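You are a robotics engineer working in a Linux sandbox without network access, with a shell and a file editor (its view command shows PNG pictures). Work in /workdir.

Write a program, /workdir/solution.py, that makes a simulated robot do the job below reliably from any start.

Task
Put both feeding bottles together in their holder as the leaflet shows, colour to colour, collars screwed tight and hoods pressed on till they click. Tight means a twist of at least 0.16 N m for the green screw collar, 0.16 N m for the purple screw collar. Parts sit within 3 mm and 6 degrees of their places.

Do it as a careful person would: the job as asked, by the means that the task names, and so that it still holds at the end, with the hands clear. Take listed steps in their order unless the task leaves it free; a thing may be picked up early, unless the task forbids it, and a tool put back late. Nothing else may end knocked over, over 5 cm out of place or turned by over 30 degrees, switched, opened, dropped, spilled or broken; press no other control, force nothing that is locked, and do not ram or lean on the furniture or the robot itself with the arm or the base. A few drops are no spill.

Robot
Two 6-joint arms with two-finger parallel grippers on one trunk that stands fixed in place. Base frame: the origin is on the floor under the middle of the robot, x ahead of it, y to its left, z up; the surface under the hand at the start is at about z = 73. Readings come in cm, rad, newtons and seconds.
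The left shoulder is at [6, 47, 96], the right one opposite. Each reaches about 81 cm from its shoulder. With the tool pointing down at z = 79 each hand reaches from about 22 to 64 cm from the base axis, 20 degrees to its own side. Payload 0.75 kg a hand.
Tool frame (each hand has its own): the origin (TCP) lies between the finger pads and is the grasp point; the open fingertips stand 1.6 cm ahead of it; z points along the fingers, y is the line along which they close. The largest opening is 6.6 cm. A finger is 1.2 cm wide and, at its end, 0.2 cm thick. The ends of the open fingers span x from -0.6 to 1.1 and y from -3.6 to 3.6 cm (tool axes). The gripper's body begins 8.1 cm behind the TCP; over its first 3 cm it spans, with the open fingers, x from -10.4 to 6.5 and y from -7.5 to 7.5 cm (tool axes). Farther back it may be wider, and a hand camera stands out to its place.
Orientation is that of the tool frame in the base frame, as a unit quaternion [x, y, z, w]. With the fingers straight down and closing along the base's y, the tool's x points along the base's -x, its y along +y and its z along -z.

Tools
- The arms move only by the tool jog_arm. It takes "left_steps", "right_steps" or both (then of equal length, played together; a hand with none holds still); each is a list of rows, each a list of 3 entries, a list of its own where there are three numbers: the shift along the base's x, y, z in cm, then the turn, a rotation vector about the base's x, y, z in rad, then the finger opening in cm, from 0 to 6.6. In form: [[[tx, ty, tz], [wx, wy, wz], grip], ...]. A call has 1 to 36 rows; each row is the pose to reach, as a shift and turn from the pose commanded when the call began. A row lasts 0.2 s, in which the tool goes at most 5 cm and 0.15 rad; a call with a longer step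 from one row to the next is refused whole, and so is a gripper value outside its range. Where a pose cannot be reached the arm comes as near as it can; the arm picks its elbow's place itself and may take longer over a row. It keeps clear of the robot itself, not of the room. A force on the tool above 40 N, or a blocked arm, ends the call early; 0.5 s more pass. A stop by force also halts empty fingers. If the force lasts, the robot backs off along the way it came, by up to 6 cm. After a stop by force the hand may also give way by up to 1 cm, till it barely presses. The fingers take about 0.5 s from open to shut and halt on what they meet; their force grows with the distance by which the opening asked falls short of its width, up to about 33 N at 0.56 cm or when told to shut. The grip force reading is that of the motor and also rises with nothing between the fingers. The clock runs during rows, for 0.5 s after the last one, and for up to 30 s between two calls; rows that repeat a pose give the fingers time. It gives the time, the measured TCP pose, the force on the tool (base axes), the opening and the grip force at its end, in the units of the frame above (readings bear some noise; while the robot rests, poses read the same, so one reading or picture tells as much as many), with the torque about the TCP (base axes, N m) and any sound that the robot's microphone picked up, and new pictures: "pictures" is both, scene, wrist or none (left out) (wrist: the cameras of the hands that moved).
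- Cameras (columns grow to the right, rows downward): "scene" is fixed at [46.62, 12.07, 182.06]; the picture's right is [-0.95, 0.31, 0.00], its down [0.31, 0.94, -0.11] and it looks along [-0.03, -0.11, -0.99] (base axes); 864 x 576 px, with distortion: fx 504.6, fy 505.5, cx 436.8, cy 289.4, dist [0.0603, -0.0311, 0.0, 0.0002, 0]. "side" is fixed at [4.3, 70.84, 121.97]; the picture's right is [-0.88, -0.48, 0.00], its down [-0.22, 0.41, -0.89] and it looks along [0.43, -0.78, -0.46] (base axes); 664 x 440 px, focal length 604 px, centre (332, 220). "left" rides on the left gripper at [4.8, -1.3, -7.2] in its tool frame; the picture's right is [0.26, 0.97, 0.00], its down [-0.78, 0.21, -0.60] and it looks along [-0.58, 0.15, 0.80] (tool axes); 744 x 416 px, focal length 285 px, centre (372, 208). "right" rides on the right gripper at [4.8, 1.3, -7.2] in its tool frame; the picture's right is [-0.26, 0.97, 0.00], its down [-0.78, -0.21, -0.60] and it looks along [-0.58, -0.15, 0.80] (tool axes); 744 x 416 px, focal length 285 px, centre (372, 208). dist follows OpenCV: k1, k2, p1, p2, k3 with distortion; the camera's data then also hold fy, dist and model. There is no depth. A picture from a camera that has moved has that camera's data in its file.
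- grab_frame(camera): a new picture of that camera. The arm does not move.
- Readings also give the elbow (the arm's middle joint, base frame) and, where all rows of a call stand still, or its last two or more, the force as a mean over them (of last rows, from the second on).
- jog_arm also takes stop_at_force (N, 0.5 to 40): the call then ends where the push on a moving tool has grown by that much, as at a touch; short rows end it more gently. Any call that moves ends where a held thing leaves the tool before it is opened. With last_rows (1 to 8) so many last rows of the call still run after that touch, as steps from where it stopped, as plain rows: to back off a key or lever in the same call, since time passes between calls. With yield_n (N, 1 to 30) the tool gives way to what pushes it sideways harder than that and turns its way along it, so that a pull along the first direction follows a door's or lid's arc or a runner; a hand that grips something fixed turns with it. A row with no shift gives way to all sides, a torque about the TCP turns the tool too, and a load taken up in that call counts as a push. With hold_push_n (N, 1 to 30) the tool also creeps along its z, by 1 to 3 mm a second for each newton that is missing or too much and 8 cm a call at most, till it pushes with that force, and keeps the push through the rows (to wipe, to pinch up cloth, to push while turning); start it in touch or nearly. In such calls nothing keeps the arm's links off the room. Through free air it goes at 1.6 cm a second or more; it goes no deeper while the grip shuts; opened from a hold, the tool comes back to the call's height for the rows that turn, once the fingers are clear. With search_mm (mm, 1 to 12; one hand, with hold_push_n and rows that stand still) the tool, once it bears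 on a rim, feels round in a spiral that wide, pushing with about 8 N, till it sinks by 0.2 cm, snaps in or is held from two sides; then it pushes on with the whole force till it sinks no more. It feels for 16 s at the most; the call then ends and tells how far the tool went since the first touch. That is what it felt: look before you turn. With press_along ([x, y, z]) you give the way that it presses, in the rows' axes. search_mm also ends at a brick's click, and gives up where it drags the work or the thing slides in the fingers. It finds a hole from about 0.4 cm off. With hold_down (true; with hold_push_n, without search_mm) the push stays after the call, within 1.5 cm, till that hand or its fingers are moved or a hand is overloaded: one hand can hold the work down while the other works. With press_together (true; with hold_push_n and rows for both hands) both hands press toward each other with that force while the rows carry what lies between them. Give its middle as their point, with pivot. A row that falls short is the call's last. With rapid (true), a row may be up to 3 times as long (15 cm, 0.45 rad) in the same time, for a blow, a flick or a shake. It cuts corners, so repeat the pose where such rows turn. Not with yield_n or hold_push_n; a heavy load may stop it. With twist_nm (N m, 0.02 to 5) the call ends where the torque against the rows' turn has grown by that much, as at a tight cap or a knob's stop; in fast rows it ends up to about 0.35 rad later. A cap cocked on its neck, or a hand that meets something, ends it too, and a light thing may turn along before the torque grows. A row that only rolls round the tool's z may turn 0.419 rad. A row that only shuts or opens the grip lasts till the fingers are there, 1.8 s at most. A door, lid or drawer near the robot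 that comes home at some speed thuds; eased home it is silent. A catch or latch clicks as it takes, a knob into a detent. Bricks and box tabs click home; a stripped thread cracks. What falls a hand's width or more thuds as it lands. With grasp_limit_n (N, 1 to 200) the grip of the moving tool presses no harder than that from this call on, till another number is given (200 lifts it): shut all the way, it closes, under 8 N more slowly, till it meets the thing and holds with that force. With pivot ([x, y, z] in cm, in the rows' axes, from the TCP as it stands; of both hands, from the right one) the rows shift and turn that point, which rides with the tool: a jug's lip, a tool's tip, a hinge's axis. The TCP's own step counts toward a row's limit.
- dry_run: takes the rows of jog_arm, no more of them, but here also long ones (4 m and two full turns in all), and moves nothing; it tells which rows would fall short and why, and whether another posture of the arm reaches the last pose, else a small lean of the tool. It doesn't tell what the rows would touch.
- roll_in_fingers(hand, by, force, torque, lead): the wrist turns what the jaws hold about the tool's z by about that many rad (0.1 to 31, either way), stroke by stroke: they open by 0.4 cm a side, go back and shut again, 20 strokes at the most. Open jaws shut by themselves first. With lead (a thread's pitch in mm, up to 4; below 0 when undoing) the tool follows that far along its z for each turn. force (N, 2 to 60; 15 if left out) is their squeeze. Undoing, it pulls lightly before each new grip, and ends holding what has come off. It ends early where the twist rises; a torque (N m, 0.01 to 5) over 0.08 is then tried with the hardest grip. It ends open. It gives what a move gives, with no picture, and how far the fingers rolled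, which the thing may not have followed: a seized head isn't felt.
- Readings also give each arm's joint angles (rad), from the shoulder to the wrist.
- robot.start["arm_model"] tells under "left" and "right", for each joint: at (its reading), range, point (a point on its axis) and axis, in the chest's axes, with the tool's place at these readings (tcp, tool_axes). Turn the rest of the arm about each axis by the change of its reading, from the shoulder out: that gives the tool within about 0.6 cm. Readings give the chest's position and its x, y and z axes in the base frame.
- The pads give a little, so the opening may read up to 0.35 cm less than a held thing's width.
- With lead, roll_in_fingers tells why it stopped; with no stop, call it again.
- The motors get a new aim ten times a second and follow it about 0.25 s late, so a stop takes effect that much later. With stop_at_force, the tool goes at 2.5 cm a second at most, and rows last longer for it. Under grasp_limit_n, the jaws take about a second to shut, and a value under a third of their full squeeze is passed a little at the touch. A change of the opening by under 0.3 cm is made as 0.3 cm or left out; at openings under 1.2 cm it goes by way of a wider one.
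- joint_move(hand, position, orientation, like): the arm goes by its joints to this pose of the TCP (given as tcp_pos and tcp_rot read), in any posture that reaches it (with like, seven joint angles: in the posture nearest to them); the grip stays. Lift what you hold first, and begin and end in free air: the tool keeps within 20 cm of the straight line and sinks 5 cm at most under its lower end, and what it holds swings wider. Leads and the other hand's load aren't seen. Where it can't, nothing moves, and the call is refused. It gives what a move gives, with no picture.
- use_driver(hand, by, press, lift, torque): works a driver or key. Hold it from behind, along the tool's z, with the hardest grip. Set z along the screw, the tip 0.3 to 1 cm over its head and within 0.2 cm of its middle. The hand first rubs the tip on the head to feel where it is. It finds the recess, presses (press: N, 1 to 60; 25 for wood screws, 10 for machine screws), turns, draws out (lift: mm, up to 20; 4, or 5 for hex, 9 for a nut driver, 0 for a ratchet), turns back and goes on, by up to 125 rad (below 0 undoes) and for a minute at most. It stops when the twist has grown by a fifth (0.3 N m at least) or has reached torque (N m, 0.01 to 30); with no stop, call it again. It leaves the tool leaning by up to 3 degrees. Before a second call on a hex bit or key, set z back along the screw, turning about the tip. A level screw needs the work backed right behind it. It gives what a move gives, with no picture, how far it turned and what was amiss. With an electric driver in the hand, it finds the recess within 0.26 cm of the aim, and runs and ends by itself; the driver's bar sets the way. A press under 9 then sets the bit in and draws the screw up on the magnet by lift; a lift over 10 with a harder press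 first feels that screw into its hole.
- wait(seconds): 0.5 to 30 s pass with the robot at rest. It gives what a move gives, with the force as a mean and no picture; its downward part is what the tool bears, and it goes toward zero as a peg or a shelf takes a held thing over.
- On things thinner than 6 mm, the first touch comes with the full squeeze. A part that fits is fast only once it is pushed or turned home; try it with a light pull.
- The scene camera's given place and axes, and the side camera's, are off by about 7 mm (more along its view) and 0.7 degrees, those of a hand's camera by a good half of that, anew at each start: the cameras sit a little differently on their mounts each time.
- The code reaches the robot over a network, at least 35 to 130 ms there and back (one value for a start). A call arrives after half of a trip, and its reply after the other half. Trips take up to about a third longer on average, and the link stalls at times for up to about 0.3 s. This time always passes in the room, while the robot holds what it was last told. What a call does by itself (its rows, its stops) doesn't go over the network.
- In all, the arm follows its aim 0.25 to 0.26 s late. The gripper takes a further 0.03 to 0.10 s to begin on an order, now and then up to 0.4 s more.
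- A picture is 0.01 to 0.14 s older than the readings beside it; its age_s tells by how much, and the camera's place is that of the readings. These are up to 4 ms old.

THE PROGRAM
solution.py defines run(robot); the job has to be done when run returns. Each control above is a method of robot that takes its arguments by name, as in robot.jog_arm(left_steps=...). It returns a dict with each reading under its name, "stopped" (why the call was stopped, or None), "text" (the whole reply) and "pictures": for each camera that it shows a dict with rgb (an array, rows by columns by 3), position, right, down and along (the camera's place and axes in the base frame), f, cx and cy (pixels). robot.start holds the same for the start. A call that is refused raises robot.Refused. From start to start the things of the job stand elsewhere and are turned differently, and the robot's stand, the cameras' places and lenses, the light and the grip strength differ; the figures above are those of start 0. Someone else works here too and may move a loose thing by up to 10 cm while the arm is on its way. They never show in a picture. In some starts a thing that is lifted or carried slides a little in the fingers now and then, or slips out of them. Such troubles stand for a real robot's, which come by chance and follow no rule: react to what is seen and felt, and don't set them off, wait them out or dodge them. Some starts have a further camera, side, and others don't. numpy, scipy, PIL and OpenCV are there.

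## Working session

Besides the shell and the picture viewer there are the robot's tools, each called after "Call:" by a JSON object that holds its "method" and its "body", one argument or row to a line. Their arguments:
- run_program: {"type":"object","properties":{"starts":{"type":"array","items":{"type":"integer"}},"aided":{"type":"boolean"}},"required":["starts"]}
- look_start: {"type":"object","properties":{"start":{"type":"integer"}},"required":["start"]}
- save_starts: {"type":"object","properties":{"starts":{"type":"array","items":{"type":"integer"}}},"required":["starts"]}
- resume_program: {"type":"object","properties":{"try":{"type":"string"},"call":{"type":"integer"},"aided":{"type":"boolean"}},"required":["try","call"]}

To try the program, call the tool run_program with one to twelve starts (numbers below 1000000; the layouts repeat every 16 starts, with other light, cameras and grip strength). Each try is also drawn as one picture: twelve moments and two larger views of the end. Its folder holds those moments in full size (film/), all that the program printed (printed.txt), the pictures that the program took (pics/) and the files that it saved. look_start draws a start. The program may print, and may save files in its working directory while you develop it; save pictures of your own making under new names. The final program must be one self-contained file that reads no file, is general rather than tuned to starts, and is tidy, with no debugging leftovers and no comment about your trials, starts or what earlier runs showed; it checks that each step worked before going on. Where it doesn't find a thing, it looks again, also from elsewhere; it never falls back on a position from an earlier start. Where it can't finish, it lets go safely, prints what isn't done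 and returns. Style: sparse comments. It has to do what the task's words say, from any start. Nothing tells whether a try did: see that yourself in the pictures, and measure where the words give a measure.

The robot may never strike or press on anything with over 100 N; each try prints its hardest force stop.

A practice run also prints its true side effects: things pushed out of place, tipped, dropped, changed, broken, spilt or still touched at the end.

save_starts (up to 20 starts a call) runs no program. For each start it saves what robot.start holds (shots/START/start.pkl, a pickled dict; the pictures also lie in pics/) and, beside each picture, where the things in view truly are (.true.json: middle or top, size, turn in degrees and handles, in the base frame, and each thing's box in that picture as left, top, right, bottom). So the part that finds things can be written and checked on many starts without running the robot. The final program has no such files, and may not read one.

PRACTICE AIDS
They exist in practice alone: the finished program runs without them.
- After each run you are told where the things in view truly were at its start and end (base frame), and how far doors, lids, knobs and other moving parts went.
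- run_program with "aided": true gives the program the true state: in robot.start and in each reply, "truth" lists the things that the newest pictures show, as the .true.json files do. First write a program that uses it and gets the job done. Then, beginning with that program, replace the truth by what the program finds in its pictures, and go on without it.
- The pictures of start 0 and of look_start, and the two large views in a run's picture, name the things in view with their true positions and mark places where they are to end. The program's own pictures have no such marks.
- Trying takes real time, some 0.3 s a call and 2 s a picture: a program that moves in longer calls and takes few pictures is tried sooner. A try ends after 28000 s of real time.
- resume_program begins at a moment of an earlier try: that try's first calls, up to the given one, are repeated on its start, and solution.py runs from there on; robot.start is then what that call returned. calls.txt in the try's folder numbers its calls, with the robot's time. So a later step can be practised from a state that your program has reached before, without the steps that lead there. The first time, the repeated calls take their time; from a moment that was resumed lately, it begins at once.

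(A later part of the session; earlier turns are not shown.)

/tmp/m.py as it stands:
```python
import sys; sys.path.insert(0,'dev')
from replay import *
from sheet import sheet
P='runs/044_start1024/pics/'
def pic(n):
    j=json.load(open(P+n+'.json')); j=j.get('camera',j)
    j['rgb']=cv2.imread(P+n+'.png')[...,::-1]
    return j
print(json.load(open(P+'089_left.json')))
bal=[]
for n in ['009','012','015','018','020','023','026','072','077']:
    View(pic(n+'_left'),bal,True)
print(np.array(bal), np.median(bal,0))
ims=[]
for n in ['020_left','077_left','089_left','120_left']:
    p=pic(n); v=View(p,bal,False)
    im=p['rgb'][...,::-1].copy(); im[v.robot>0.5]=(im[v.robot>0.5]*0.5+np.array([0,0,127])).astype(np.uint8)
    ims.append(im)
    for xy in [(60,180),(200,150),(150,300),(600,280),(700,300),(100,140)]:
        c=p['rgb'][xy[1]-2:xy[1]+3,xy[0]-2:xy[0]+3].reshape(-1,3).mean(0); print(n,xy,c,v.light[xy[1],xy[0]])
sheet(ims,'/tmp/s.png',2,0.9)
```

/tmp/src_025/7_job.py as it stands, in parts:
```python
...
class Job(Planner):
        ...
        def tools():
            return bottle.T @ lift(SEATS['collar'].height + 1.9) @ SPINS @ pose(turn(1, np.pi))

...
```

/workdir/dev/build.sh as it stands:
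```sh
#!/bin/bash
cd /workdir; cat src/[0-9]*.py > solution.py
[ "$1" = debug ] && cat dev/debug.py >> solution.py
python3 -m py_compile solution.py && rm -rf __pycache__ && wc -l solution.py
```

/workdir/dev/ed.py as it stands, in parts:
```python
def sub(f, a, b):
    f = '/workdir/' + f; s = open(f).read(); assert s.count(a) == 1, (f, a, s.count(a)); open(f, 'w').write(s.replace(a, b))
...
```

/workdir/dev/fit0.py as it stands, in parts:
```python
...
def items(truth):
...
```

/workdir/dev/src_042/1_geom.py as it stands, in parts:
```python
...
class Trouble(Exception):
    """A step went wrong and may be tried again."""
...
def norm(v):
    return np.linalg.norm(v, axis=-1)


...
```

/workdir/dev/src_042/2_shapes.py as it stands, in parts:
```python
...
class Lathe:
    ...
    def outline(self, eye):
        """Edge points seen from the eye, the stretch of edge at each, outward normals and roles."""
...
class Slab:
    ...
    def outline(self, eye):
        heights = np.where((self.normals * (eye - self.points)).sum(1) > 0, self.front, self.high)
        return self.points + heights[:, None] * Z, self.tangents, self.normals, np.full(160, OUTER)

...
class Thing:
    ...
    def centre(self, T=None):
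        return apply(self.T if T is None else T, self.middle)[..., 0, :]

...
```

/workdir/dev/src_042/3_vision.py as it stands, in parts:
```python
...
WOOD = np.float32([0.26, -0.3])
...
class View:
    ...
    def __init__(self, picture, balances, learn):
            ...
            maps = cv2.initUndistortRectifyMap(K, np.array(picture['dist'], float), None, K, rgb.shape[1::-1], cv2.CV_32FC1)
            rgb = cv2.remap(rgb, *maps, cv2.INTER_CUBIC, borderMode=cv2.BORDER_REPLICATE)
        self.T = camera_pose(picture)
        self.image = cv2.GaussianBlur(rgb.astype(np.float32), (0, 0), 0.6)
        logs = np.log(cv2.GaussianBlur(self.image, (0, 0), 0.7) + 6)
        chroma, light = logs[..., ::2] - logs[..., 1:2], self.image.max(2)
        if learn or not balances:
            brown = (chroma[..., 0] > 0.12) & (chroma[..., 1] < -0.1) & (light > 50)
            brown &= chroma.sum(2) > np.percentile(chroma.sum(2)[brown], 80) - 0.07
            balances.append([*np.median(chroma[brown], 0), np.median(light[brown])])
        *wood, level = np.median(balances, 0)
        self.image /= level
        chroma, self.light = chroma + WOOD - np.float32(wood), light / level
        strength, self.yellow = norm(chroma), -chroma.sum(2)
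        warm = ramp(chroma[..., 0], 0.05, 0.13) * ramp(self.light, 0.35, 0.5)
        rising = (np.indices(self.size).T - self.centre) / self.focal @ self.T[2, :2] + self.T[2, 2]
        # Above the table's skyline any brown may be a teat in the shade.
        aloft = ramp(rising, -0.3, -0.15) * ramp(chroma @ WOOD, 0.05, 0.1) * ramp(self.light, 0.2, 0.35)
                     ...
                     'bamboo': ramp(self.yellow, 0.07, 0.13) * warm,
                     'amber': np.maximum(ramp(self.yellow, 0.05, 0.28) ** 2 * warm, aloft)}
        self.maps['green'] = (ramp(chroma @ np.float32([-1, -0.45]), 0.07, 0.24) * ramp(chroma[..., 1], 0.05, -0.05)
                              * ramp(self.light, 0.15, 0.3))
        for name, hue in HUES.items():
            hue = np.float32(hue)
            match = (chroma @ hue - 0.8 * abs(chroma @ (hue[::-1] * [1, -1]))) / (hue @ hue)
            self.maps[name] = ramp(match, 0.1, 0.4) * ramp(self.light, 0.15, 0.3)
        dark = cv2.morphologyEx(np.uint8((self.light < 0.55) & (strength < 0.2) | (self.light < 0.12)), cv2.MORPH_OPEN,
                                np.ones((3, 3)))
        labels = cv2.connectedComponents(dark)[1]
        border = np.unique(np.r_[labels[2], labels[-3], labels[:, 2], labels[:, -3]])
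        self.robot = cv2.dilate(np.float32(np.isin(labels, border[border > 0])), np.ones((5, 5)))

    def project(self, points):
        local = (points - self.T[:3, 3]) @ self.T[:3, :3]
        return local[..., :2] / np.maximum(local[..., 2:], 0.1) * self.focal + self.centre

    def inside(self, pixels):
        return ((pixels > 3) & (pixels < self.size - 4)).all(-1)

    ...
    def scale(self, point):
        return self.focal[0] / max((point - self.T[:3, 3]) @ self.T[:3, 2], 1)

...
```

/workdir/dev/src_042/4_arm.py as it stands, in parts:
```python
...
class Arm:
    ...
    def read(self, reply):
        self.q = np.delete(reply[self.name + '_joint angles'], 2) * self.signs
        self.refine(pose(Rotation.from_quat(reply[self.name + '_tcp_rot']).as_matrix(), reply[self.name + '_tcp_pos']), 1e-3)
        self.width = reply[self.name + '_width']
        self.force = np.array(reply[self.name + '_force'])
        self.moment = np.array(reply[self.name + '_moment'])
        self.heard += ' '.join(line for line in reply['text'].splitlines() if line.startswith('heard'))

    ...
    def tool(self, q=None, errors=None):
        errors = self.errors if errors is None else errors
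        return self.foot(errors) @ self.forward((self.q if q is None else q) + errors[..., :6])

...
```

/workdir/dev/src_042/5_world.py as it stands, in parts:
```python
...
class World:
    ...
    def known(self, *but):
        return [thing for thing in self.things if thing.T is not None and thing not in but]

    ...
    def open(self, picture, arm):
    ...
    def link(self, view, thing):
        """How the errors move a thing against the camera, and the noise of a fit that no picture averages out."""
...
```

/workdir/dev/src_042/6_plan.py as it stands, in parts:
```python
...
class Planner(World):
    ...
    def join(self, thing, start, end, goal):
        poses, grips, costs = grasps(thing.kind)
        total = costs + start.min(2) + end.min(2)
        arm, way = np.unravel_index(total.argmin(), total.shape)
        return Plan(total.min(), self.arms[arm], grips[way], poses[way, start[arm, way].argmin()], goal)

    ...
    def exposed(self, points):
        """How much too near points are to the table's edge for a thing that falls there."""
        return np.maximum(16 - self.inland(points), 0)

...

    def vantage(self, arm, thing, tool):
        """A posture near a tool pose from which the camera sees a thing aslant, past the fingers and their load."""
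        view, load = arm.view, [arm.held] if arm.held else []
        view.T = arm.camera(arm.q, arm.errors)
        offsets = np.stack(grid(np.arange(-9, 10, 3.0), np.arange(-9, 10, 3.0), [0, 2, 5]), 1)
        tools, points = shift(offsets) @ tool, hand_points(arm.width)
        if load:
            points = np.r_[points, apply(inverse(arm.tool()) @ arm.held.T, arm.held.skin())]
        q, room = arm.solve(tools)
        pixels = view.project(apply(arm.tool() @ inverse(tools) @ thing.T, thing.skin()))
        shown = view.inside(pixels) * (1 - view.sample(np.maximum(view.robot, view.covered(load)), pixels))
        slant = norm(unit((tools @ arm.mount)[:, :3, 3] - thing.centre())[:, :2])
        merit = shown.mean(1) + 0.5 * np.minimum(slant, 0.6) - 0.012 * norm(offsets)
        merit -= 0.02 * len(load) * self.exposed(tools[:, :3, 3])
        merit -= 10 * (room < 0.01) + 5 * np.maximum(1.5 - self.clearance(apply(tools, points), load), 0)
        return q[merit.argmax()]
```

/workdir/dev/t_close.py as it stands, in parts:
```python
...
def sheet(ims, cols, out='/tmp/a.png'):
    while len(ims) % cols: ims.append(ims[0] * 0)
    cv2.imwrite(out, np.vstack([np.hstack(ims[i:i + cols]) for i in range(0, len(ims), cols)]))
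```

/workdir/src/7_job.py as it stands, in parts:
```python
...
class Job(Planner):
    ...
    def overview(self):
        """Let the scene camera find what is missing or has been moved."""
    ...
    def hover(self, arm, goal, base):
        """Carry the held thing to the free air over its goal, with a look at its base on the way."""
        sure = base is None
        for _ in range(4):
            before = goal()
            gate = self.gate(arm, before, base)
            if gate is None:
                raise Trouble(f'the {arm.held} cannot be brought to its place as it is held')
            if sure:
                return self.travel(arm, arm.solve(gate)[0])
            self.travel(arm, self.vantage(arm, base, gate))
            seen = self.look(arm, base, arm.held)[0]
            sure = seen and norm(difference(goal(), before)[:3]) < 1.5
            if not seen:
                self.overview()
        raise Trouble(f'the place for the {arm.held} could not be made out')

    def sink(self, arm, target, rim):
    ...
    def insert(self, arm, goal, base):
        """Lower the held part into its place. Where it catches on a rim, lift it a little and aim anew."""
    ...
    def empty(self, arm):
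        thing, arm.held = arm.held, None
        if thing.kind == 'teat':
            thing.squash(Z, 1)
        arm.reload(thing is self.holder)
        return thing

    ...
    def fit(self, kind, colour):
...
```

```bash
cd /workdir && cat dev/ed.py && PYTHONPATH=dev python3 - <<'E'
def rep(f,a,b):
    s=open(f).read(); assert s.count(a)==1,(f,a,s.count(a)); open(f,'w').write(s.replace(a,b))
rep('src/3_vision.py',"""            brown &= chroma.sum(2) > np.percentile(chroma.sum(2)[brown], 80) - 0.07
""","""            # Wood is redder than white in warm light, and less yellow than bamboo.
            for tone, spread in ((chroma[..., 0], 0.1), (chroma.sum(2), 0.07)):
                brown &= tone > np.percentile(tone[brown], 80) - spread
""")
rep('src/6_plan.py',"def vantage(self, arm, thing, tool):","def vantage(self, arm, thing, tool, tried=()):")
rep('src/6_plan.py',"""        merit -= 0.02 * len(load) * self.exposed(tools[:, :3, 3])
""","""        merit -= 0.02 * len(load) * self.exposed(tools[:, :3, 3])
        merit -= sum(norm(tools[:, :3, 3] - place) < 5 for place in tried)
""")
rep('src/7_job.py',"        sure = base is None\n","        sure, tried = base is None, []\n")
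rep('src/7_job.py',"self.vantage(arm, base, gate))","self.vantage(arm, base, gate, tried))")
rep('src/7_job.py',"""            if not seen:
                self.overview()
        raise Trouble(f'the place""","""            if not seen:
                tried.append(arm.tool()[:3, 3])
                self.overview()
        raise Trouble(f'the place""")
E
python3 /tmp/m.py | head -11; dev/build.sh debug
```

```text
def sub(f, a, b):
    f = '/workdir/' + f; s = open(f).read(); assert s.count(a) == 1, (f, a, s.count(a)); open(f, 'w').write(s.replace(a, b))
def between(f, a, b, new):
    """replace from marker a up to (not including) marker b; b None = end of file"""
    f = '/workdir/' + f; s = open(f).read(); assert s.count(a) == 1, (f, a, s.count(a)); i = s.index(a); j = len(s) if b is None else s.index(b, i + 1)
    open(f, 'w').write(s[:i] + new + s[j:])
{'position': [44.0, 17.42, 92.46], 'right': [0.6498, 0.7599, -0.0234], 'down': [0.5922, -0.4865, 0.6423], 'along': [0.4766, -0.4312, -0.7662], 'f': 285.4, 'cx': 372.0, 'cy': 208.0, 'age_s': 0.111}
[[  0.39  -0.44 152.48]
 [  0.39  -0.44 158.56]
 [  0.39  -0.44 162.8 ]
 [  0.39  -0.43 132.5 ]
 [  0.36  -0.38 158.14]
 [  0.38  -0.43 142.85]
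 [  0.38  -0.43 156.97]
 [  0.39  -0.44 139.31]
 [  0.39  -0.44 140.6 ]] [  0.39  -0.44 152.48]
020_left (60, 180) [32.08 25.6  19.12] 0.20825131
1802 solution.py
```

View /tmp/s.png

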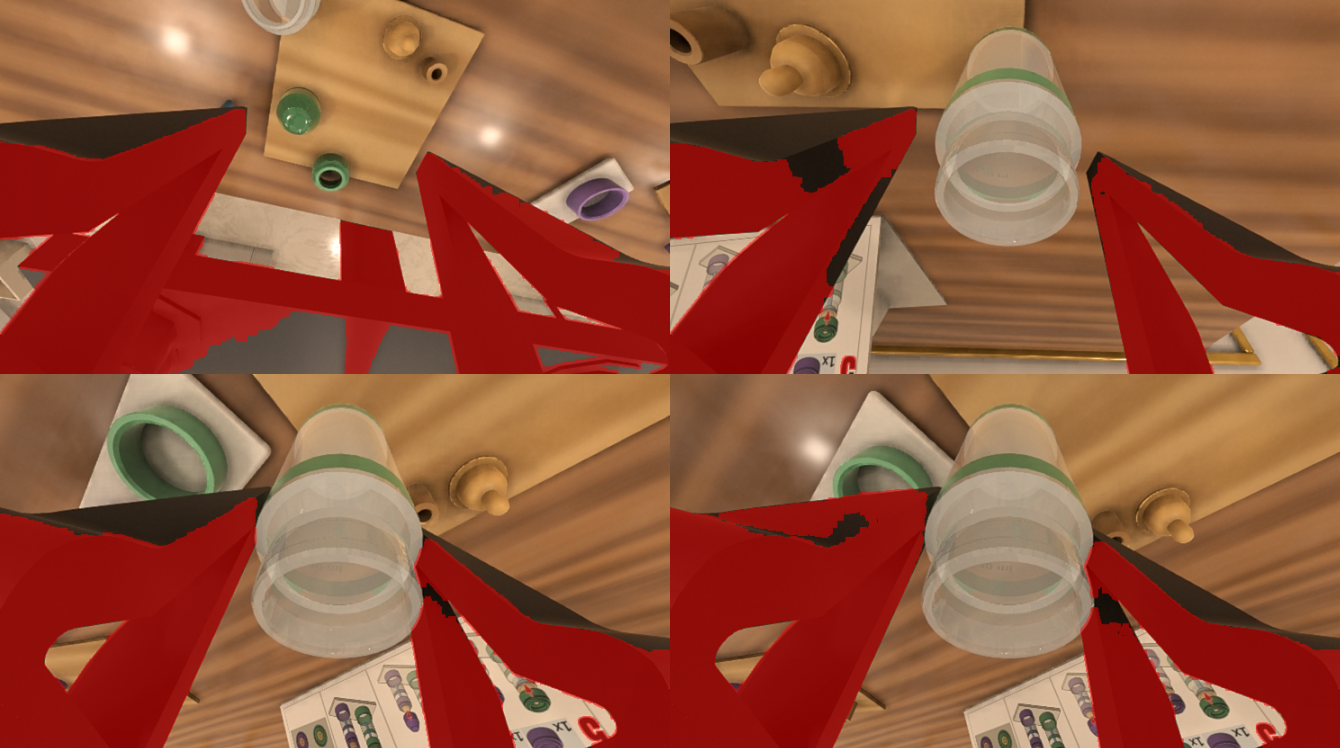

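```bash
cd /workdir && cat dev/t_score.py; sed -n 1,200p dev/debug.py
```

```text
"""scores of held parts at the right pose and at wrong ones, for variants of the fit"""
import sys, glob, pickle, collections
src=''.join(open(f).read() for f in sorted(glob.glob('/workdir/src/[0-9]*.py')))
rep=open('/workdir/dev/replay.py').read().split('\n',2)[2]
def variant(*subs):
    s=src
    for a,b in subs:
        assert s.count(a)==1,a; s=s.replace(a,b)
    g={}; exec('import glob, pickle, json, sys\n'+s+'\n'+rep,g); return g
R=lambda k:("np.geomspace(widest, 2, rounds)",f"np.geomspace(max(widest, 2 + {k} * scale), 2 + {k} * scale, rounds)")
R2=lambda k:("np.geomspace(widest, 2, rounds)",f"np.geomspace(max(widest, {k} * scale), max(2, {k} * scale), rounds)")
F=("(SHAPES['teat'], SHAPES['hood']))","(SHAPES['teat'], SHAPES['hood'], SHAPES['bottle']))")
V={'old':variant(),'reach.09':variant(R2(.09)),'reach.13':variant(R2(.13)),'faint':variant(F),'both':variant(R2(.09),F)}
import numpy as np
res=collections.defaultdict(list)
for run in sys.argv[1:]:
    S=V['old']['snaps'](run)
    for s in S:
        if not s['arm'] or not any(a['held'] in (72,78) for a in s['arms']): continue
        for name,g in V.items():
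            w,v=g['load'](run,s); b=v.arm.held
            if b is None: break
            G,noise=w.link(v,b); others=w.known(b); f=v.fit(b,b.T,G@w.P@G.T+noise,others)
            if not f: continue
            tight=np.diag(np.square([.03,.03,.03,.004,.004,.004])); wrong=[]
            for tw in ([0,0,-1,0,0,0],[0,0,-3,0,0,0],[0,0,0,.25,0,0],[.6,0,0,0,0,0]):
                h=v.fit(b,b.moved(f.T,np.array(tw,float)),tight,others); wrong.append(h.score if h else 0)
            t=[x for x in w.truth if b.colour in x['name'] and 'banded' in x['name']]
            res[name].append([f.score,*wrong,np.degrees(g['tilt_of'](f.T))-t[0]['tilt'] if t else 0])
    print(run,flush=True)
for name,r in res.items():
    r=np.array(r); print(name,len(r),'right',np.percentile(r[:,0],[0,2,10,50]).round(2),'wrong',np.percentile(r[:,1:5].max(1),[50,90,98,100]).round(2),'gap',np.percentile(r[:,0]-r[:,1:5].max(1),[0,2,10,50]).round(2),'tilt rms',np.sqrt((r[:,5]**2).mean()).round(2))


# ---- debugging harness (not part of the final program)
import pickle, time, traceback, functools
LOGF = open('log.txt', 'w'); STATE = dict(n=0, depth=0, truth={}, job=None, view=None, snaps=[], time=0, pic=0)
np.set_printoptions(precision=2, suppress=True, linewidth=200)
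def say(*a): print(f"{STATE['n']:3d} " + ' ' * STATE['depth'], *a, file=LOGF, flush=True)
class Proxy:
    def __init__(s, r): s.r = r; s.start = r.start; s.Refused = r.Refused
    def __getattr__(s, name):
        f = getattr(s.r, name)
        def call(**k):
            r = f(**k); STATE['n'] += 1; STATE['time'] = r.get('time', STATE['time'])
            if r.get('truth'): STATE['truth'] = r['truth']
            if r.get('stopped'): say('STOPPED', r['stopped'], r.get('left_moment'), r.get('right_moment'))
            for l in r['text'].splitlines():
                if l.startswith('heard'): say('HEARD', l)
            return r
        return call
def nm(x):
    if isinstance(x, Thing): return x.colour[0] + x.kind[:3]
    if isinstance(x, Arm): return x.name[0].upper()
    if isinstance(x, Plan): return f'plan({x.cost:.1f} {nm(x.arm)} tip{x.grip.tip} lean{np.degrees(tilt_of(x.grasp @ pose(turn(1, np.pi)))):.0f} goal{x.goal[:3, 3]} tilt{np.degrees(tilt_of(x.goal)):.0f})'
    if isinstance(x, (str, bool, int, np.bool_)) or x is None: return str(x)
    if isinstance(x, float): return f'{x:.2f}'
    if isinstance(x, tuple): return '(' + ' '.join(nm(y) for y in x) + ')'
    return ''
def trace(cls, name, enter=False, after=None):
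    f = getattr(cls, name)
    @functools.wraps(f)
    def g(self, *a, **k):
        head = name + ' ' + ' '.join(filter(None, map(nm, ([self] if cls is Arm else []) + list(a))))
        if enter: say('>', head); STATE['depth'] += 1
        try: r = f(self, *a, **k)
        except Trouble as e:
            if enter: say('TROUBLE', e)
            raise
        finally:
            if enter: STATE['depth'] -= 1
        if not enter or after or r is not None: say('<' if enter else '', head, '=', nm(r) if r is not None else '', after(self, *a, **k) if after else '')
        return r
    setattr(cls, name, g)
KEY = {'holder': 'holder', 'bottle': 'banded', 'vent': 'vent', 'teat': 'amber', 'collar': 'collar', 'hood': 'hood'}
def true_of(t):
    c = [x for x in STATE['truth'] if KEY.get(t.kind, '#') in x['name'] and (t.colour not in SETS or t.colour in x['name'])]
    if not c or t.T is None: return ''
    m = apply(t.T, Z * (t.pieces[0].shape.high / 2 if t.kind in RESTS else 1.75))[0]
    x = min(c, key=lambda x: norm(np.array(x['centre']) - m))
    return f"true {x['centre']} {x['tilt']} err {(m - x['centre']) * 10}"
_fit = View.fit
def fit_(self, thing, *a, **k):
    r = _fit(self, thing, *a, **k); thing.last = r; return r
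View.fit = fit_
def insp(w, view, t, roam=True):
    f = t.last; sd = np.sqrt(np.diag(w.P)[t.slot])
    return (f'{f.score:.2f}/{f.share:.2f} tw{f.twist[:3] * 10}' if f else '') + f' at {t.T[:3, 3]} tilt {np.degrees(tilt_of(t.T)):.1f} ' + true_of(t)
_observe = World.observe
def observe_(self, view, but=()):
    r = _observe(self, view, but)
    say(f"pic{STATE['pic']}", nm(view.arm), ' '.join(f"{nm(t)}{'' if ok else '!'}{t.last.score * 100:.0f}" for t, ok in r.items() if ok is not None))
    return r
World.observe = observe_
_adopt = World.adopt
def adopt_(self, view, t, fits, mark):
    old = t.T; r = _adopt(self, view, t, fits, mark)
    if r and old is not None: say('ADOPT', nm(t), f'mark {mark:.2f}', difference(t.T, old) * [1, 1, 1, 57, 57, 57])
    return r
World.adopt = adopt_
def dump_view():
    v = STATE['view']
    if v is not None:
        im = cv2.resize(np.clip(v.image[..., ::-1] * 150, 0, 255).astype(np.uint8), None, fx=2, fy=2, interpolation=cv2.INTER_CUBIC)
        for t, o in v.drawn:
            for a, k in zip(o.pixels, o.roles): cv2.circle(im, tuple(np.round(((a + .5) * 2 - .5) * 8).astype(int)), 8, [(0, 0, 255), (0, 255, 255), (255, 0, 255)][int(k)], -1, cv2.LINE_AA, 3)
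        cv2.imwrite(f"v{v.number:03d}.jpg", im, [1, 85]); STATE['view'] = None
_open = World.open
def open_(self, picture, arm):
    dump_view(); v = _open(self, picture, arm); STATE['pic'] = v.number = STATE['n']; v.drawn = []; STATE['view'] = v
    index = {id(s): k for k, s in SHAPES.items()}
    STATE['snaps'].append(dict(n=STATE['n'], picture={**picture, 'rgb': cv2.imencode('.png', picture['rgb'])[1]}, arm=arm and arm.name, mounted=[t.slot.start for t in self.mounted], P=self.P.astype(np.float64).copy(),
        arms=[dict(q=a.q, errors=a.errors, mount=a.mount, width=a.width, held=a.held and a.held.slot.start) for a in self.arms], scene=self.scene_errors, truth=STATE['truth'],
        balances={(k and k.name): list(b) for k, b in self.balances.items()}, table=self.table,
        things=[(t.slot.start, t.T, [(index[id(p.shape)], p.colour, p.offset) for p in t.pieces]) for t in self.things]))
    return v
World.open = open_
def drawn(f):
    def g(self, *a, **k):
        r = f(self, *a, **k); v = STATE['view']
        if v is not None: v.drawn = [(t, v.outline(t, t.T, self.known(t))) for t in self.known()]
        return r
    return g
Job.look = drawn(Job.look); Job.overview = drawn(Job.overview)
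def moved(arm, T, *a, **k): return f'miss {difference(arm.tool(), T) * [10, 10, 10, 57, 57, 57]} F{arm.force[2]:.0f}'
def state(arm, *a, **k): return f'w{arm.width} at {arm.tool()[:3, 3]} F{arm.force} M{arm.moment} q5 {arm.q[5]:.2f} lag {(arm.command - arm.q)[5] * 1e3:.0f}'
trace(World, 'inspect', after=insp); trace(World, 'check_bands', after=lambda w, v: f'{w.bands:.1f}'); trace(Planner, 'plan'); trace(Job, 'misfit')
trace(Arm, 'move', after=moved); trace(Arm, 'settle', after=moved)
trace(Job, 'travel', after=lambda j, arm, q: f'{arm.tool()[:3, 3]} q{arm.q} miss {(arm.q - q) * 1e3}')
for n in ('jaws', 'press', 'roll'): trace(Arm, n, after=state)
for n in 'survey find pick hover insert lay sink let_go seated set_holder screw snap place press_home arrived set_down recover over make_room'.split():
    if hasattr(Job, n): trace(Job, n, enter=True)
SENDS = []
_send = Arm.send
def send_(self, commands, **k):
    q0, c0 = self.q, self.command
    try: _send(self, commands, **k)
    finally: SENDS.append(dict(n=STATE['n'], arm=self.name, q0=q0, c0=c0, commands=np.array(commands), q=self.q, c=self.command, held=self.held and self.held.kind, play=self.play.copy(), force=self.force, moment=self.moment, width=self.width, errors=self.errors, jaws=bool(k)))
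Arm.send = send_
_run = run
def run(robot):
    t0 = time.process_time()
    try: _run(Proxy(robot))
    except Exception:
        say(traceback.format_exc(-2)); print(traceback.format_exc()[-90:])
    finally:
        pickle.dump(SENDS, open('sends.pkl', 'wb')); dump_view(); pickle.dump(STATE['snaps'], open('snaps.pkl', 'wb')); say('END cpu', time.process_time() - t0, 'robot time', STATE['time'])
```

```bash
cd /workdir && cat > dev/t_mask2.py <<'E'
"""fit scores of all visible things in hand pictures, for variants of the finger mask"""
import sys, glob, pickle, collections
import numpy as np
src=''.join(open(f).read() for f in sorted(glob.glob('/workdir/src/[0-9]*.py')))
rep=open('/workdir/dev/replay.py').read().split('\n',2)[2]
def variant(*subs):
    s=src
    for a,b in subs:
        assert s.count(a)==1,a; s=s.replace(a,b)
    g={}; exec('import glob, pickle, json, sys\n'+s+'\n'+rep,g); return g
M=lambda l,r:("| (self.light < 0.12))",f"| (self.light < 0.12) | (self.light < {l}) & (norm(chroma - 0.5 * WOOD) < {r}))")
V={'old':variant(),'a':variant(M(.42,.1)),'b':variant(M(.45,.14))}
res=collections.defaultdict(list)
for run in sys.argv[1:]:
    for s in V['old']['snaps'](run)[::2]:
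        if not s['arm']: continue
        rows=collections.defaultdict(list)
        for name,g in V.items():
            w,v=g['load'](run,s)
            for t in w.known(w.leaflet,*w.boards):
                if v.scale(t.centre())<9 or not v.inside(v.project(t.centre())): continue
                G,noise=w.link(v,t); f=v.fit(t,t.T,G@w.P@G.T+noise,w.known(t))
                rows[t.slot.start,t.kind,t is v.arm.held].append((f.score,f.share) if f else (0,0))
        for (_,kind,held),r in rows.items():
            if len(r)==len(V): res[kind,held].append(r)
for k,r in sorted(res.items()):
    r=np.array(r); r=r[r[:,0,1]>.25]
    print(k,len(r),*[f"| {n} score {np.percentile(r[:,i,0],[2,10,50]).round(2)} dshare {np.percentile(r[:,i,1]-r[:,0,1],[0,50]).round(2)}" for i,n in enumerate(V)])
E
time python3 dev/t_mask2.py 040_start204 040_start206 040_start208 040_start214 040_start215
```

```text
('bottle', False) 234 | old score [0.37 0.44 0.56] dshare [0. 0.] | a score [0.37 0.44 0.57] dshare [-0.12  0.  ] | b score [0.37 0.44 0.57] dshare [-0.12  0.  ]
('bottle', True) 22 | old score [0.41 0.45 0.49] dshare [0. 0.] | a score [0.44 0.45 0.49] dshare [-0.01  0.  ] | b score [0.43 0.45 0.48] dshare [-0.03  0.  ]
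('collar', False) 96 | old score [0.41 0.59 0.71] dshare [0. 0.] | a score [0.53 0.62 0.72] dshare [-0.42  0.  ] | b score [0.53 0.61 0.72] dshare [-0.44  0.  ]
('collar', True) 28 | old score [0.55 0.6  0.69] dshare [0. 0.] | a score [0.55 0.6  0.69] dshare [-0.  0.] | b score [0.55 0.6  0.68] dshare [-0.01  0.  ]
('holder', False) 164 | old score [0.5  0.61 0.73] dshare [0. 0.] | a score [0.5  0.63 0.73] dshare [-0.14  0.  ] | b score [0.5  0.63 0.73] dshare [-0.15  0.  ]
('holder', True) 5 | old score [0.46 0.48 0.55] dshare [0. 0.] | a score [0.46 0.48 0.55] dshare [0. 0.] | b score [0.46 0.48 0.55] dshare [0. 0.]
('hood', False) 73 | old score [0.32 0.42 0.58] dshare [0. 0.] | a score [0.34 0.42 0.59] dshare [-0.51  0.  ] | b score [0.35 0.43 0.58] dshare [-0.51  0.  ]
('hood', True) 31 | old score [0.45 0.47 0.54] dshare [0. 0.] | a score [0.46 0.47 0.55] dshare [-0.13  0.  ] | b score [0.42 0.47 0.55] dshare [-0.14 -0.01]
('teat', False) 58 | old score [0.38 0.48 0.65] dshare [0. 0.] | a score [0.38 0.47 0.66] dshare [-0.53  0.  ] | b score [0.38 0.46 0.66] dshare [-0.53  0.  ]
('teat', True) 29 | old score [0.4  0.44 0.55] dshare [0. 0.] | a score [0.42 0.45 0.56] dshare [-0.08 -0.02] | b score [0.44 0.47 0.56] dshare [-0.13 -0.04]
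('vent', False) 46 | old score [0.51 0.57 0.74] dshare [0. 0.] | a score [0.52 0.59 0.74] dshare [-0.14  0.  ] | b score [0.52 0.59 0.74] dshare [-0.15  0.  ]
('vent', True) 22 | old score [0.46 0.48 0.56] dshare [0. 0.] | a score [0.46 0.48 0.56] dshare [-0.11  0.  ] | b score [0.46 0.48 0.56] dshare [-0.11  0.  ]
real	2m49.749s
user	2m45.908s
sys	0m2.477s
```

```bash
cd /workdir && cat > /tmp/m2.py <<'E'
import sys; sys.argv=['x']
exec(open('/workdir/dev/t_mask2.py').read().split('res=collections')[0])
import cv2; sys.path.insert(0,'/workdir/dev'); from sheet import sheet
del V['b']; out=[]
for run in ['040_start204','040_start206','040_start208','040_start214','040_start215']:
    for s in V['old']['snaps'](run)[::2]:
        if not s['arm']: continue
        (w,v),(w2,v2)=[g['load'](run,s) for g in V.values()]
        for t in w.known(w.leaflet,*w.boards):
            if v.scale(t.centre())<9 or not v.inside(v.project(t.centre())): continue
            d=v.outline(t,t.T,[]).share-v2.outline(t,t.T,[]).share
            if d>.1:
                im=w.pic['rgb'][...,::-1].copy(); m=(v2.robot>.5)&(v.robot<.5); im[m]=im[m]*.6+np.array([0,0,100])
                for p in v.outline(t,t.T,[]).pixels: cv2.circle(im,tuple(np.int32(p)),1,(0,255,255),-1)
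                cv2.putText(im,f'{run[-3:]} {s["n"]} {t.kind} {d:.2f}',(5,25),0,.9,(255,255,0),2); out.append((d,im))
out.sort(key=lambda x:-x[0]); print(len(out)); sheet([im for _,im in out[:9]],'/tmp/s.png',3,.6)
E
python3 /tmp/m2.py
```

```text
31
```

View /tmp/s.png

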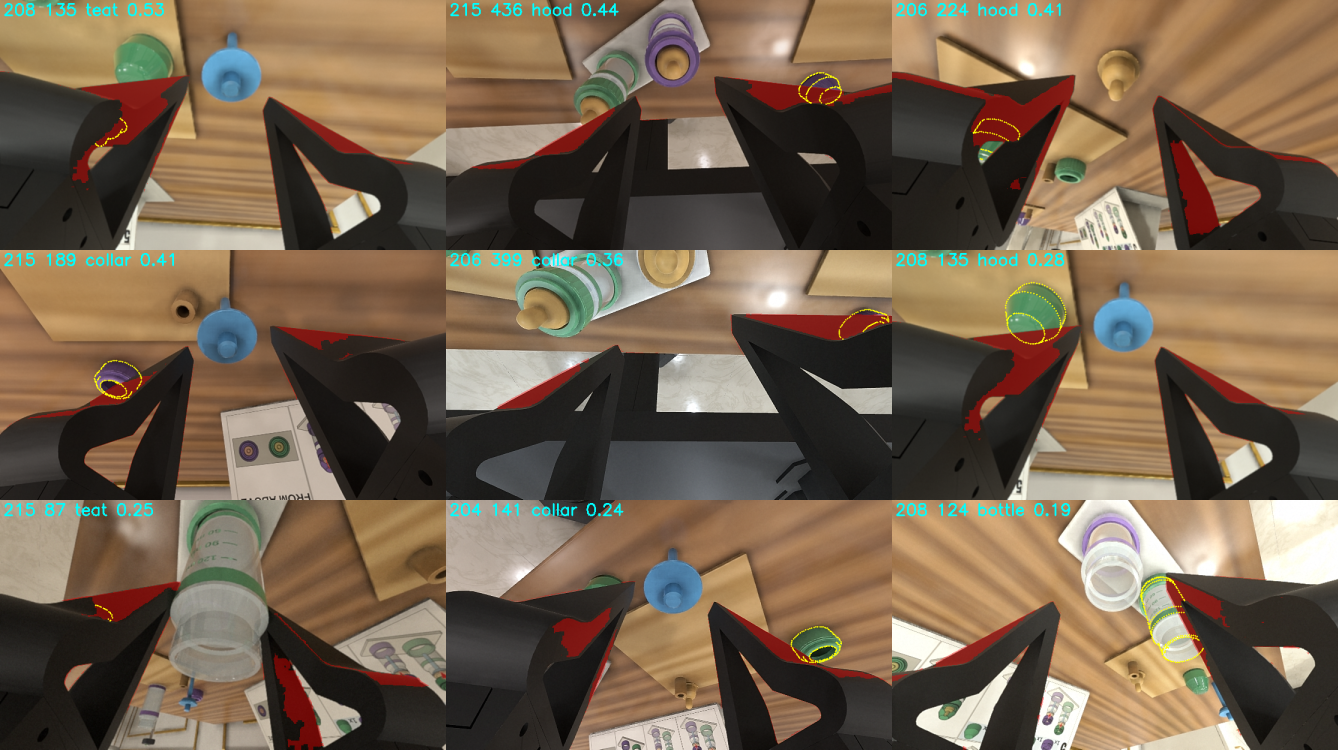

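```bash
cd /workdir && PYTHONPATH=dev python3 - <<'E'
from ed import *
sub('src/3_vision.py',"""        dark = cv2.morphologyEx(np.uint8((self.light < 0.55) & (strength < 0.2) | (self.light < 0.12)), cv2.MORPH_OPEN,
                                np.ones((3, 3)))
        labels = cv2.connectedComponents(dark)[1]
""","""        dark = (self.light < 0.55) & (strength < 0.2) | (self.light < 0.12)
        dark |= (self.light < 0.42) & (norm(chroma - WOOD / 2) < 0.1)  # The fingers take on the table's brown.
        labels = cv2.connectedComponents(cv2.morphologyEx(np.uint8(dark), cv2.MORPH_OPEN, np.ones((3, 3))))[1]
""")
E
dev/build.sh debug
```

```text
1802 solution.py
```

Call:
{"method": "run_program", "body": {
  "starts": [1024,103,1027,1021],
  "aided": true
}}

```text
start 1024: the program ran to its end; ended at 877 s after 571 calls; force stops 0; side effects: none; picture: runs/045_start1024/film.png
truly, at the start (base frame, cm): twin bottle holder middle [41.1, -13.9, 74.8], turned -23.0 degrees; green banded bottle middle [56.8, 31.3, 79.2], turned 62.0 degrees; blue vent tube middle [43.9, 36.9, 77.4], turned 20.0 degrees; amber teat middle [56.2, 20.0, 75.8], turned 104.0 degrees; purple banded bottle middle [54.0, -40.2, 79.2], turned 28.0 degrees; blue vent tube middle [35.1, -25.4, 77.4], turned -7.0 degrees; amber teat middle [51.3, -28.0, 75.8], turned 159.0 degrees; green screw collar middle [38.7, 22.6, 75.1], turned 10.0 degrees; green teat hood middle [46.0, 28.5, 75.9], turned -90.0 degrees; purple screw collar middle [48.5, -46.1, 75.1], turned -119.0 degrees; purple teat hood middle [40.8, -42.3, 75.6], turned 108.0 degrees; green bottle board middle [48.5, 22.0, 74.9], turned -90.0 degrees; purple bottle board middle [54.4, -38.4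, 74.9], turned -113.0 degrees
truly, at the end (base frame, cm): twin bottle holder middle [42.5, -0.3, 74.8], turned -83.0 degrees; green banded bottle middle [42.0, 4.5, 79.5], turned 1.0 degrees; blue vent tube middle [41.9, 4.5, 82.1], turned -21.0 degrees; amber teat middle [41.9, 4.5, 87.2], turned 110.0 degrees; purple banded bottle middle [43.0, -5.1, 79.5], turned 50.0 degrees; blue vent tube middle [43.1, -5.1, 82.1], turned -43.0 degrees; amber teat middle [43.1, -5.1, 87.2], turned -87.0 degrees; green screw collar middle [42.0, 4.5, 85.0], turned 92.0 degrees; green teat hood middle [42.0, 4.5, 88.0], turned -158.0 degrees; purple screw collar middle [43.0, -5.1, 85.0], turned 91.0 degrees; purple teat hood middle [43.0, -5.1, 88.0], turned -6.0 degrees; purple bottle board middle [54.5, -38.4, 74.9], turned -113.0 degrees

start 103: the program ran to its end; ended at 921 s after 587 calls; force stops 0; side effects: none; picture: runs/045_start103/film.png
truly, at the start (base frame, cm): twin bottle holder middle [50.6, -10.2, 74.8], turned -92.0 degrees; green banded bottle middle [58.1, 13.3, 79.2], turned -92.0 degrees; blue vent tube middle [38.4, 30.7, 77.4], turned 96.0 degrees; amber teat middle [54.3, 20.8, 75.8], turned 8.0 degrees; purple banded bottle middle [54.7, -49.2, 79.2], turned 85.0 degrees; blue vent tube middle [55.6, -31.4, 78.2], turned 40.0 degrees; amber teat middle [33.5, -26.5, 75.0], turned 142.0 degrees; green screw collar middle [37.1, 14.1, 74.8], turned -14.0 degrees; green teat hood middle [52.0, 31.1, 75.1], turned -134.0 degrees; purple screw collar middle [65.9, -45.6, 74.3], turned -141.0 degrees; purple teat hood middle [34.4, -37.1, 75.1], turned -41.0 degrees; purple bottle board middle [49.5, -41.0, 74.9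], turned -90.0 degrees; green bottle board middle [49.3, 15.1, 74.9], turned -94.0 degrees; feeding bottle leaflet middle [77.7, -9.2, 86.3], turned -75.0 degrees
truly, at the end (base frame, cm): twin bottle holder middle [41.8, -6.9, 74.8], turned -61.0 degrees; green banded bottle middle [39.4, -2.6, 79.5], turned -151.0 degrees; blue vent tube middle [39.4, -2.6, 82.1], turned -160.0 degrees; amber teat middle [39.3, -2.6, 87.2], turned -66.0 degrees; purple banded bottle middle [44.2, -11.1, 79.5], turned 130.0 degrees; blue vent tube middle [44.3, -11.1, 82.1], turned 52.0 degrees; amber teat middle [44.3, -11.1, 87.2], turned 135.0 degrees; green screw collar middle [39.4, -2.6, 85.0], turned -144.0 degrees; green teat hood middle [39.4, -2.6, 87.9], turned 120.0 degrees; purple screw collar middle [44.2, -11.1, 85.0], turned 76.0 degrees; purple teat hood middle [44.2, -11.1, 88.0], turned -103.0 degrees; purple bottle board middle [49.5, -41.0, 74.9], turned -90.0 degrees

start 1027: the program ran to its end; ended at 886 s after 554 calls; force stops 0; side effects: none; picture: runs/045_start1027/film.png
truly, at the start (base frame, cm): twin bottle holder middle [45.3, -13.5, 74.8], turned 148.0 degrees; green banded bottle middle [57.5, 20.7, 79.2], turned 60.0 degrees; blue vent tube middle [35.2, 11.0, 77.4], turned 139.0 degrees; amber teat middle [35.1, 31.1, 75.0], turned 42.0 degrees; purple banded bottle middle [65.7, -39.8, 78.4], turned -178.0 degrees; blue vent tube middle [54.6, -31.3, 78.2], turned -30.0 degrees; amber teat middle [33.8, -31.9, 75.0], turned 154.0 degrees; green screw collar middle [52.6, 31.1, 74.3], turned -177.0 degrees; green teat hood middle [43.6, 31.0, 75.1], turned -65.0 degrees; purple screw collar middle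 [36.3, -40.7, 74.3], turned -112.0 degrees; purple teat hood middle [39.2, -49.5, 75.7], turned -136.0 degrees; purple bottle board middle [50.0, -40.7, 74.9], turned -87.0 degrees; green bottle board middle [49.2, 16.2, 74.9], turned -89.0 degrees
truly, at the end (base frame, cm): twin bottle holder middle [40.6, -6.2, 74.8], turned -62.0 degrees; green banded bottle middle [38.4, -1.9, 79.5], turned -6.0 degrees; blue vent tube middle [38.4, -1.8, 82.1], turned 151.0 degrees; amber teat middle [38.4, -1.8, 87.2], turned 132.0 degrees; purple banded bottle middle [42.8, -10.5, 79.5], turned -154.0 degrees; blue vent tube middle [42.9, -10.4, 82.1], turned -42.0 degrees; amber teat middle [42.9, -10.4, 87.2], turned -145.0 degrees; green screw collar middle [38.4, -1.9, 85.0], turned 49.0 degrees; green teat hood middle [38.4, -1.9, 88.0], turned -8.0 degrees; purple screw collar middle [42.8, -10.5, 85.0], turned -11.0 degrees; purple teat hood middle [42.8, -10.5, 88.0], turned -166.0 degrees; purple bottle board middle [50.0, -40.7, 74.9], turned -87.0 degrees

start 1021: the program ran to its end; ended at 902 s after 595 calls; force stops 0; side effects: none; picture: runs/045_start1021/film.png
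truly, at the start (base frame, cm): twin bottle holder middle [49.5, -4.4, 74.8], turned -114.0 degrees; green banded bottle middle [57.5, 36.7, 78.4], turned -176.0 degrees; blue vent tube middle [57.4, 24.0, 78.2], turned -141.0 degrees; amber teat middle [38.9, 15.2, 75.8], turned 121.0 degrees; purple banded bottle middle [61.5, -38.3, 79.2], turned 151.0 degrees; blue vent tube middle [34.5, -28.6, 77.4], turned 149.0 degrees; amber teat middle [61.9, -49.7, 75.0], turned -4.0 degrees; green screw collar middle [49.9, 28.2, 75.1], turned -52.0 degrees; green teat hood middle [39.0, 33.2, 75.6], turned -145.0 degrees; purple screw collar middle [55.1, -33.2, 75.1], turned 104.0 degrees; purple teat hood middle [34.1, -38.3, 75.1], turned 67.0 degrees; purple bottle board middle [55.2, -31.9, 74.9], turned -120.0 degrees; green bottle board middle [48.5, 22.0, 74.9], turned -90.0 degrees
truly, at the end (base frame, cm): twin bottle holder middle [42.1, 0.2, 74.8], turned -94.0 degrees; green banded bottle middle [42.5, 5.0, 79.5], turned 103.0 degrees; blue vent tube middle [42.4, 5.0, 82.1], turned 163.0 degrees; amber teat middle [42.5, 4.9, 87.2], turned 89.0 degrees; purple banded bottle middle [41.7, -4.6, 79.5], turned 172.0 degrees; blue vent tube middle [41.6, -4.6, 82.1], turned 146.0 degrees; amber teat middle [41.6, -4.6, 87.2], turned 24.0 degrees; green screw collar middle [42.5, 5.0, 85.0], turned 17.0 degrees; green teat hood middle [42.5, 5.0, 87.9], turned -44.0 degrees; purple screw collar middle [41.7, -4.6, 85.0], turned -47.0 degrees; purple teat hood middle [41.7, -4.6, 88.0], turned -128.0 degrees
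```

```bash
cd /workdir && python3 dev/sum.py 045
```

```text
== 045_start103 screwed [567, 534] snaps 2 domes 0 
  584 ADOPT phoo 0.8cm 15deg | 586 !purple hood does not sit right | 587 END cpu 101.89718777 robot time 920.5 
== 045_start1021 screwed [557, 548] snaps 2 domes 0 
  595 END cpu 90.543915485 robot time 902.5 
== 045_start1024 screwed [532, 533] snaps 2 domes 0 
  521 ADOPT ghoo 0.4cm 13deg | 523 ADOPT ghoo 0.8cm 16deg | 571 END cpu 98.964230855 robot time 877.5 
== 045_start1027 screwed [533, 537] snaps 2 domes 0 
  554 END cpu 94.822640932 robot time 885.8 
```

```bash
cd /workdir && dev/build.sh && cp solution.py dev/solution_046.py && grep -n -E "open\(|pickle|truth|imwrite|print\(" solution.py; diff dev/solution_044.py solution.py
```

```text
1687 solution.py
777:        return self.open(self.robot.grab_frame(camera=name)['pictures'][name], arm)
779:    def open(self, picture, arm):
1679:            print(f'Stopped because {trouble}. Not done:', ', '.join(f'{kind} ({colour} set)' for kind, colour in steps))
1683:            print(f'The hands are not clear because {trouble}.')
303c303,305
<             brown &= chroma.sum(2) > np.percentile(chroma.sum(2)[brown], 80) - 0.07
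---
>             # Wood is redder than white in warm light, and less yellow than bamboo.
>             for tone, spread in ((chroma[..., 0], 0.1), (chroma.sum(2), 0.07)):
>                 brown &= tone > np.percentile(tone[brown], 80) - spread
323,325c325,327
<         dark = cv2.morphologyEx(np.uint8((self.light < 0.55) & (strength < 0.2) | (self.light < 0.12)), cv2.MORPH_OPEN,
<                                 np.ones((3, 3)))
<         labels = cv2.connectedComponents(dark)[1]
---
>         dark = (self.light < 0.55) & (strength < 0.2) | (self.light < 0.12)
>         dark |= (self.light < 0.42) & (norm(chroma - WOOD / 2) < 0.1)  # The fingers take on the table's brown.
>         labels = cv2.connectedComponents(cv2.morphologyEx(np.uint8(dark), cv2.MORPH_OPEN, np.ones((3, 3))))[1]
1160c1162
<     def vantage(self, arm, thing, tool):
---
>     def vantage(self, arm, thing, tool, tried=()):
1173a1176
>         merit -= sum(norm(tools[:, :3, 3] - place) < 5 for place in tried)
1374c1377
<         sure = base is None
---
>         sure, tried = base is None, []
1382c1385
<             self.travel(arm, self.vantage(arm, base, gate))
---
>             self.travel(arm, self.vantage(arm, base, gate, tried))
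1385a1389
>                 tried.append(arm.tool()[:3, 3])
```

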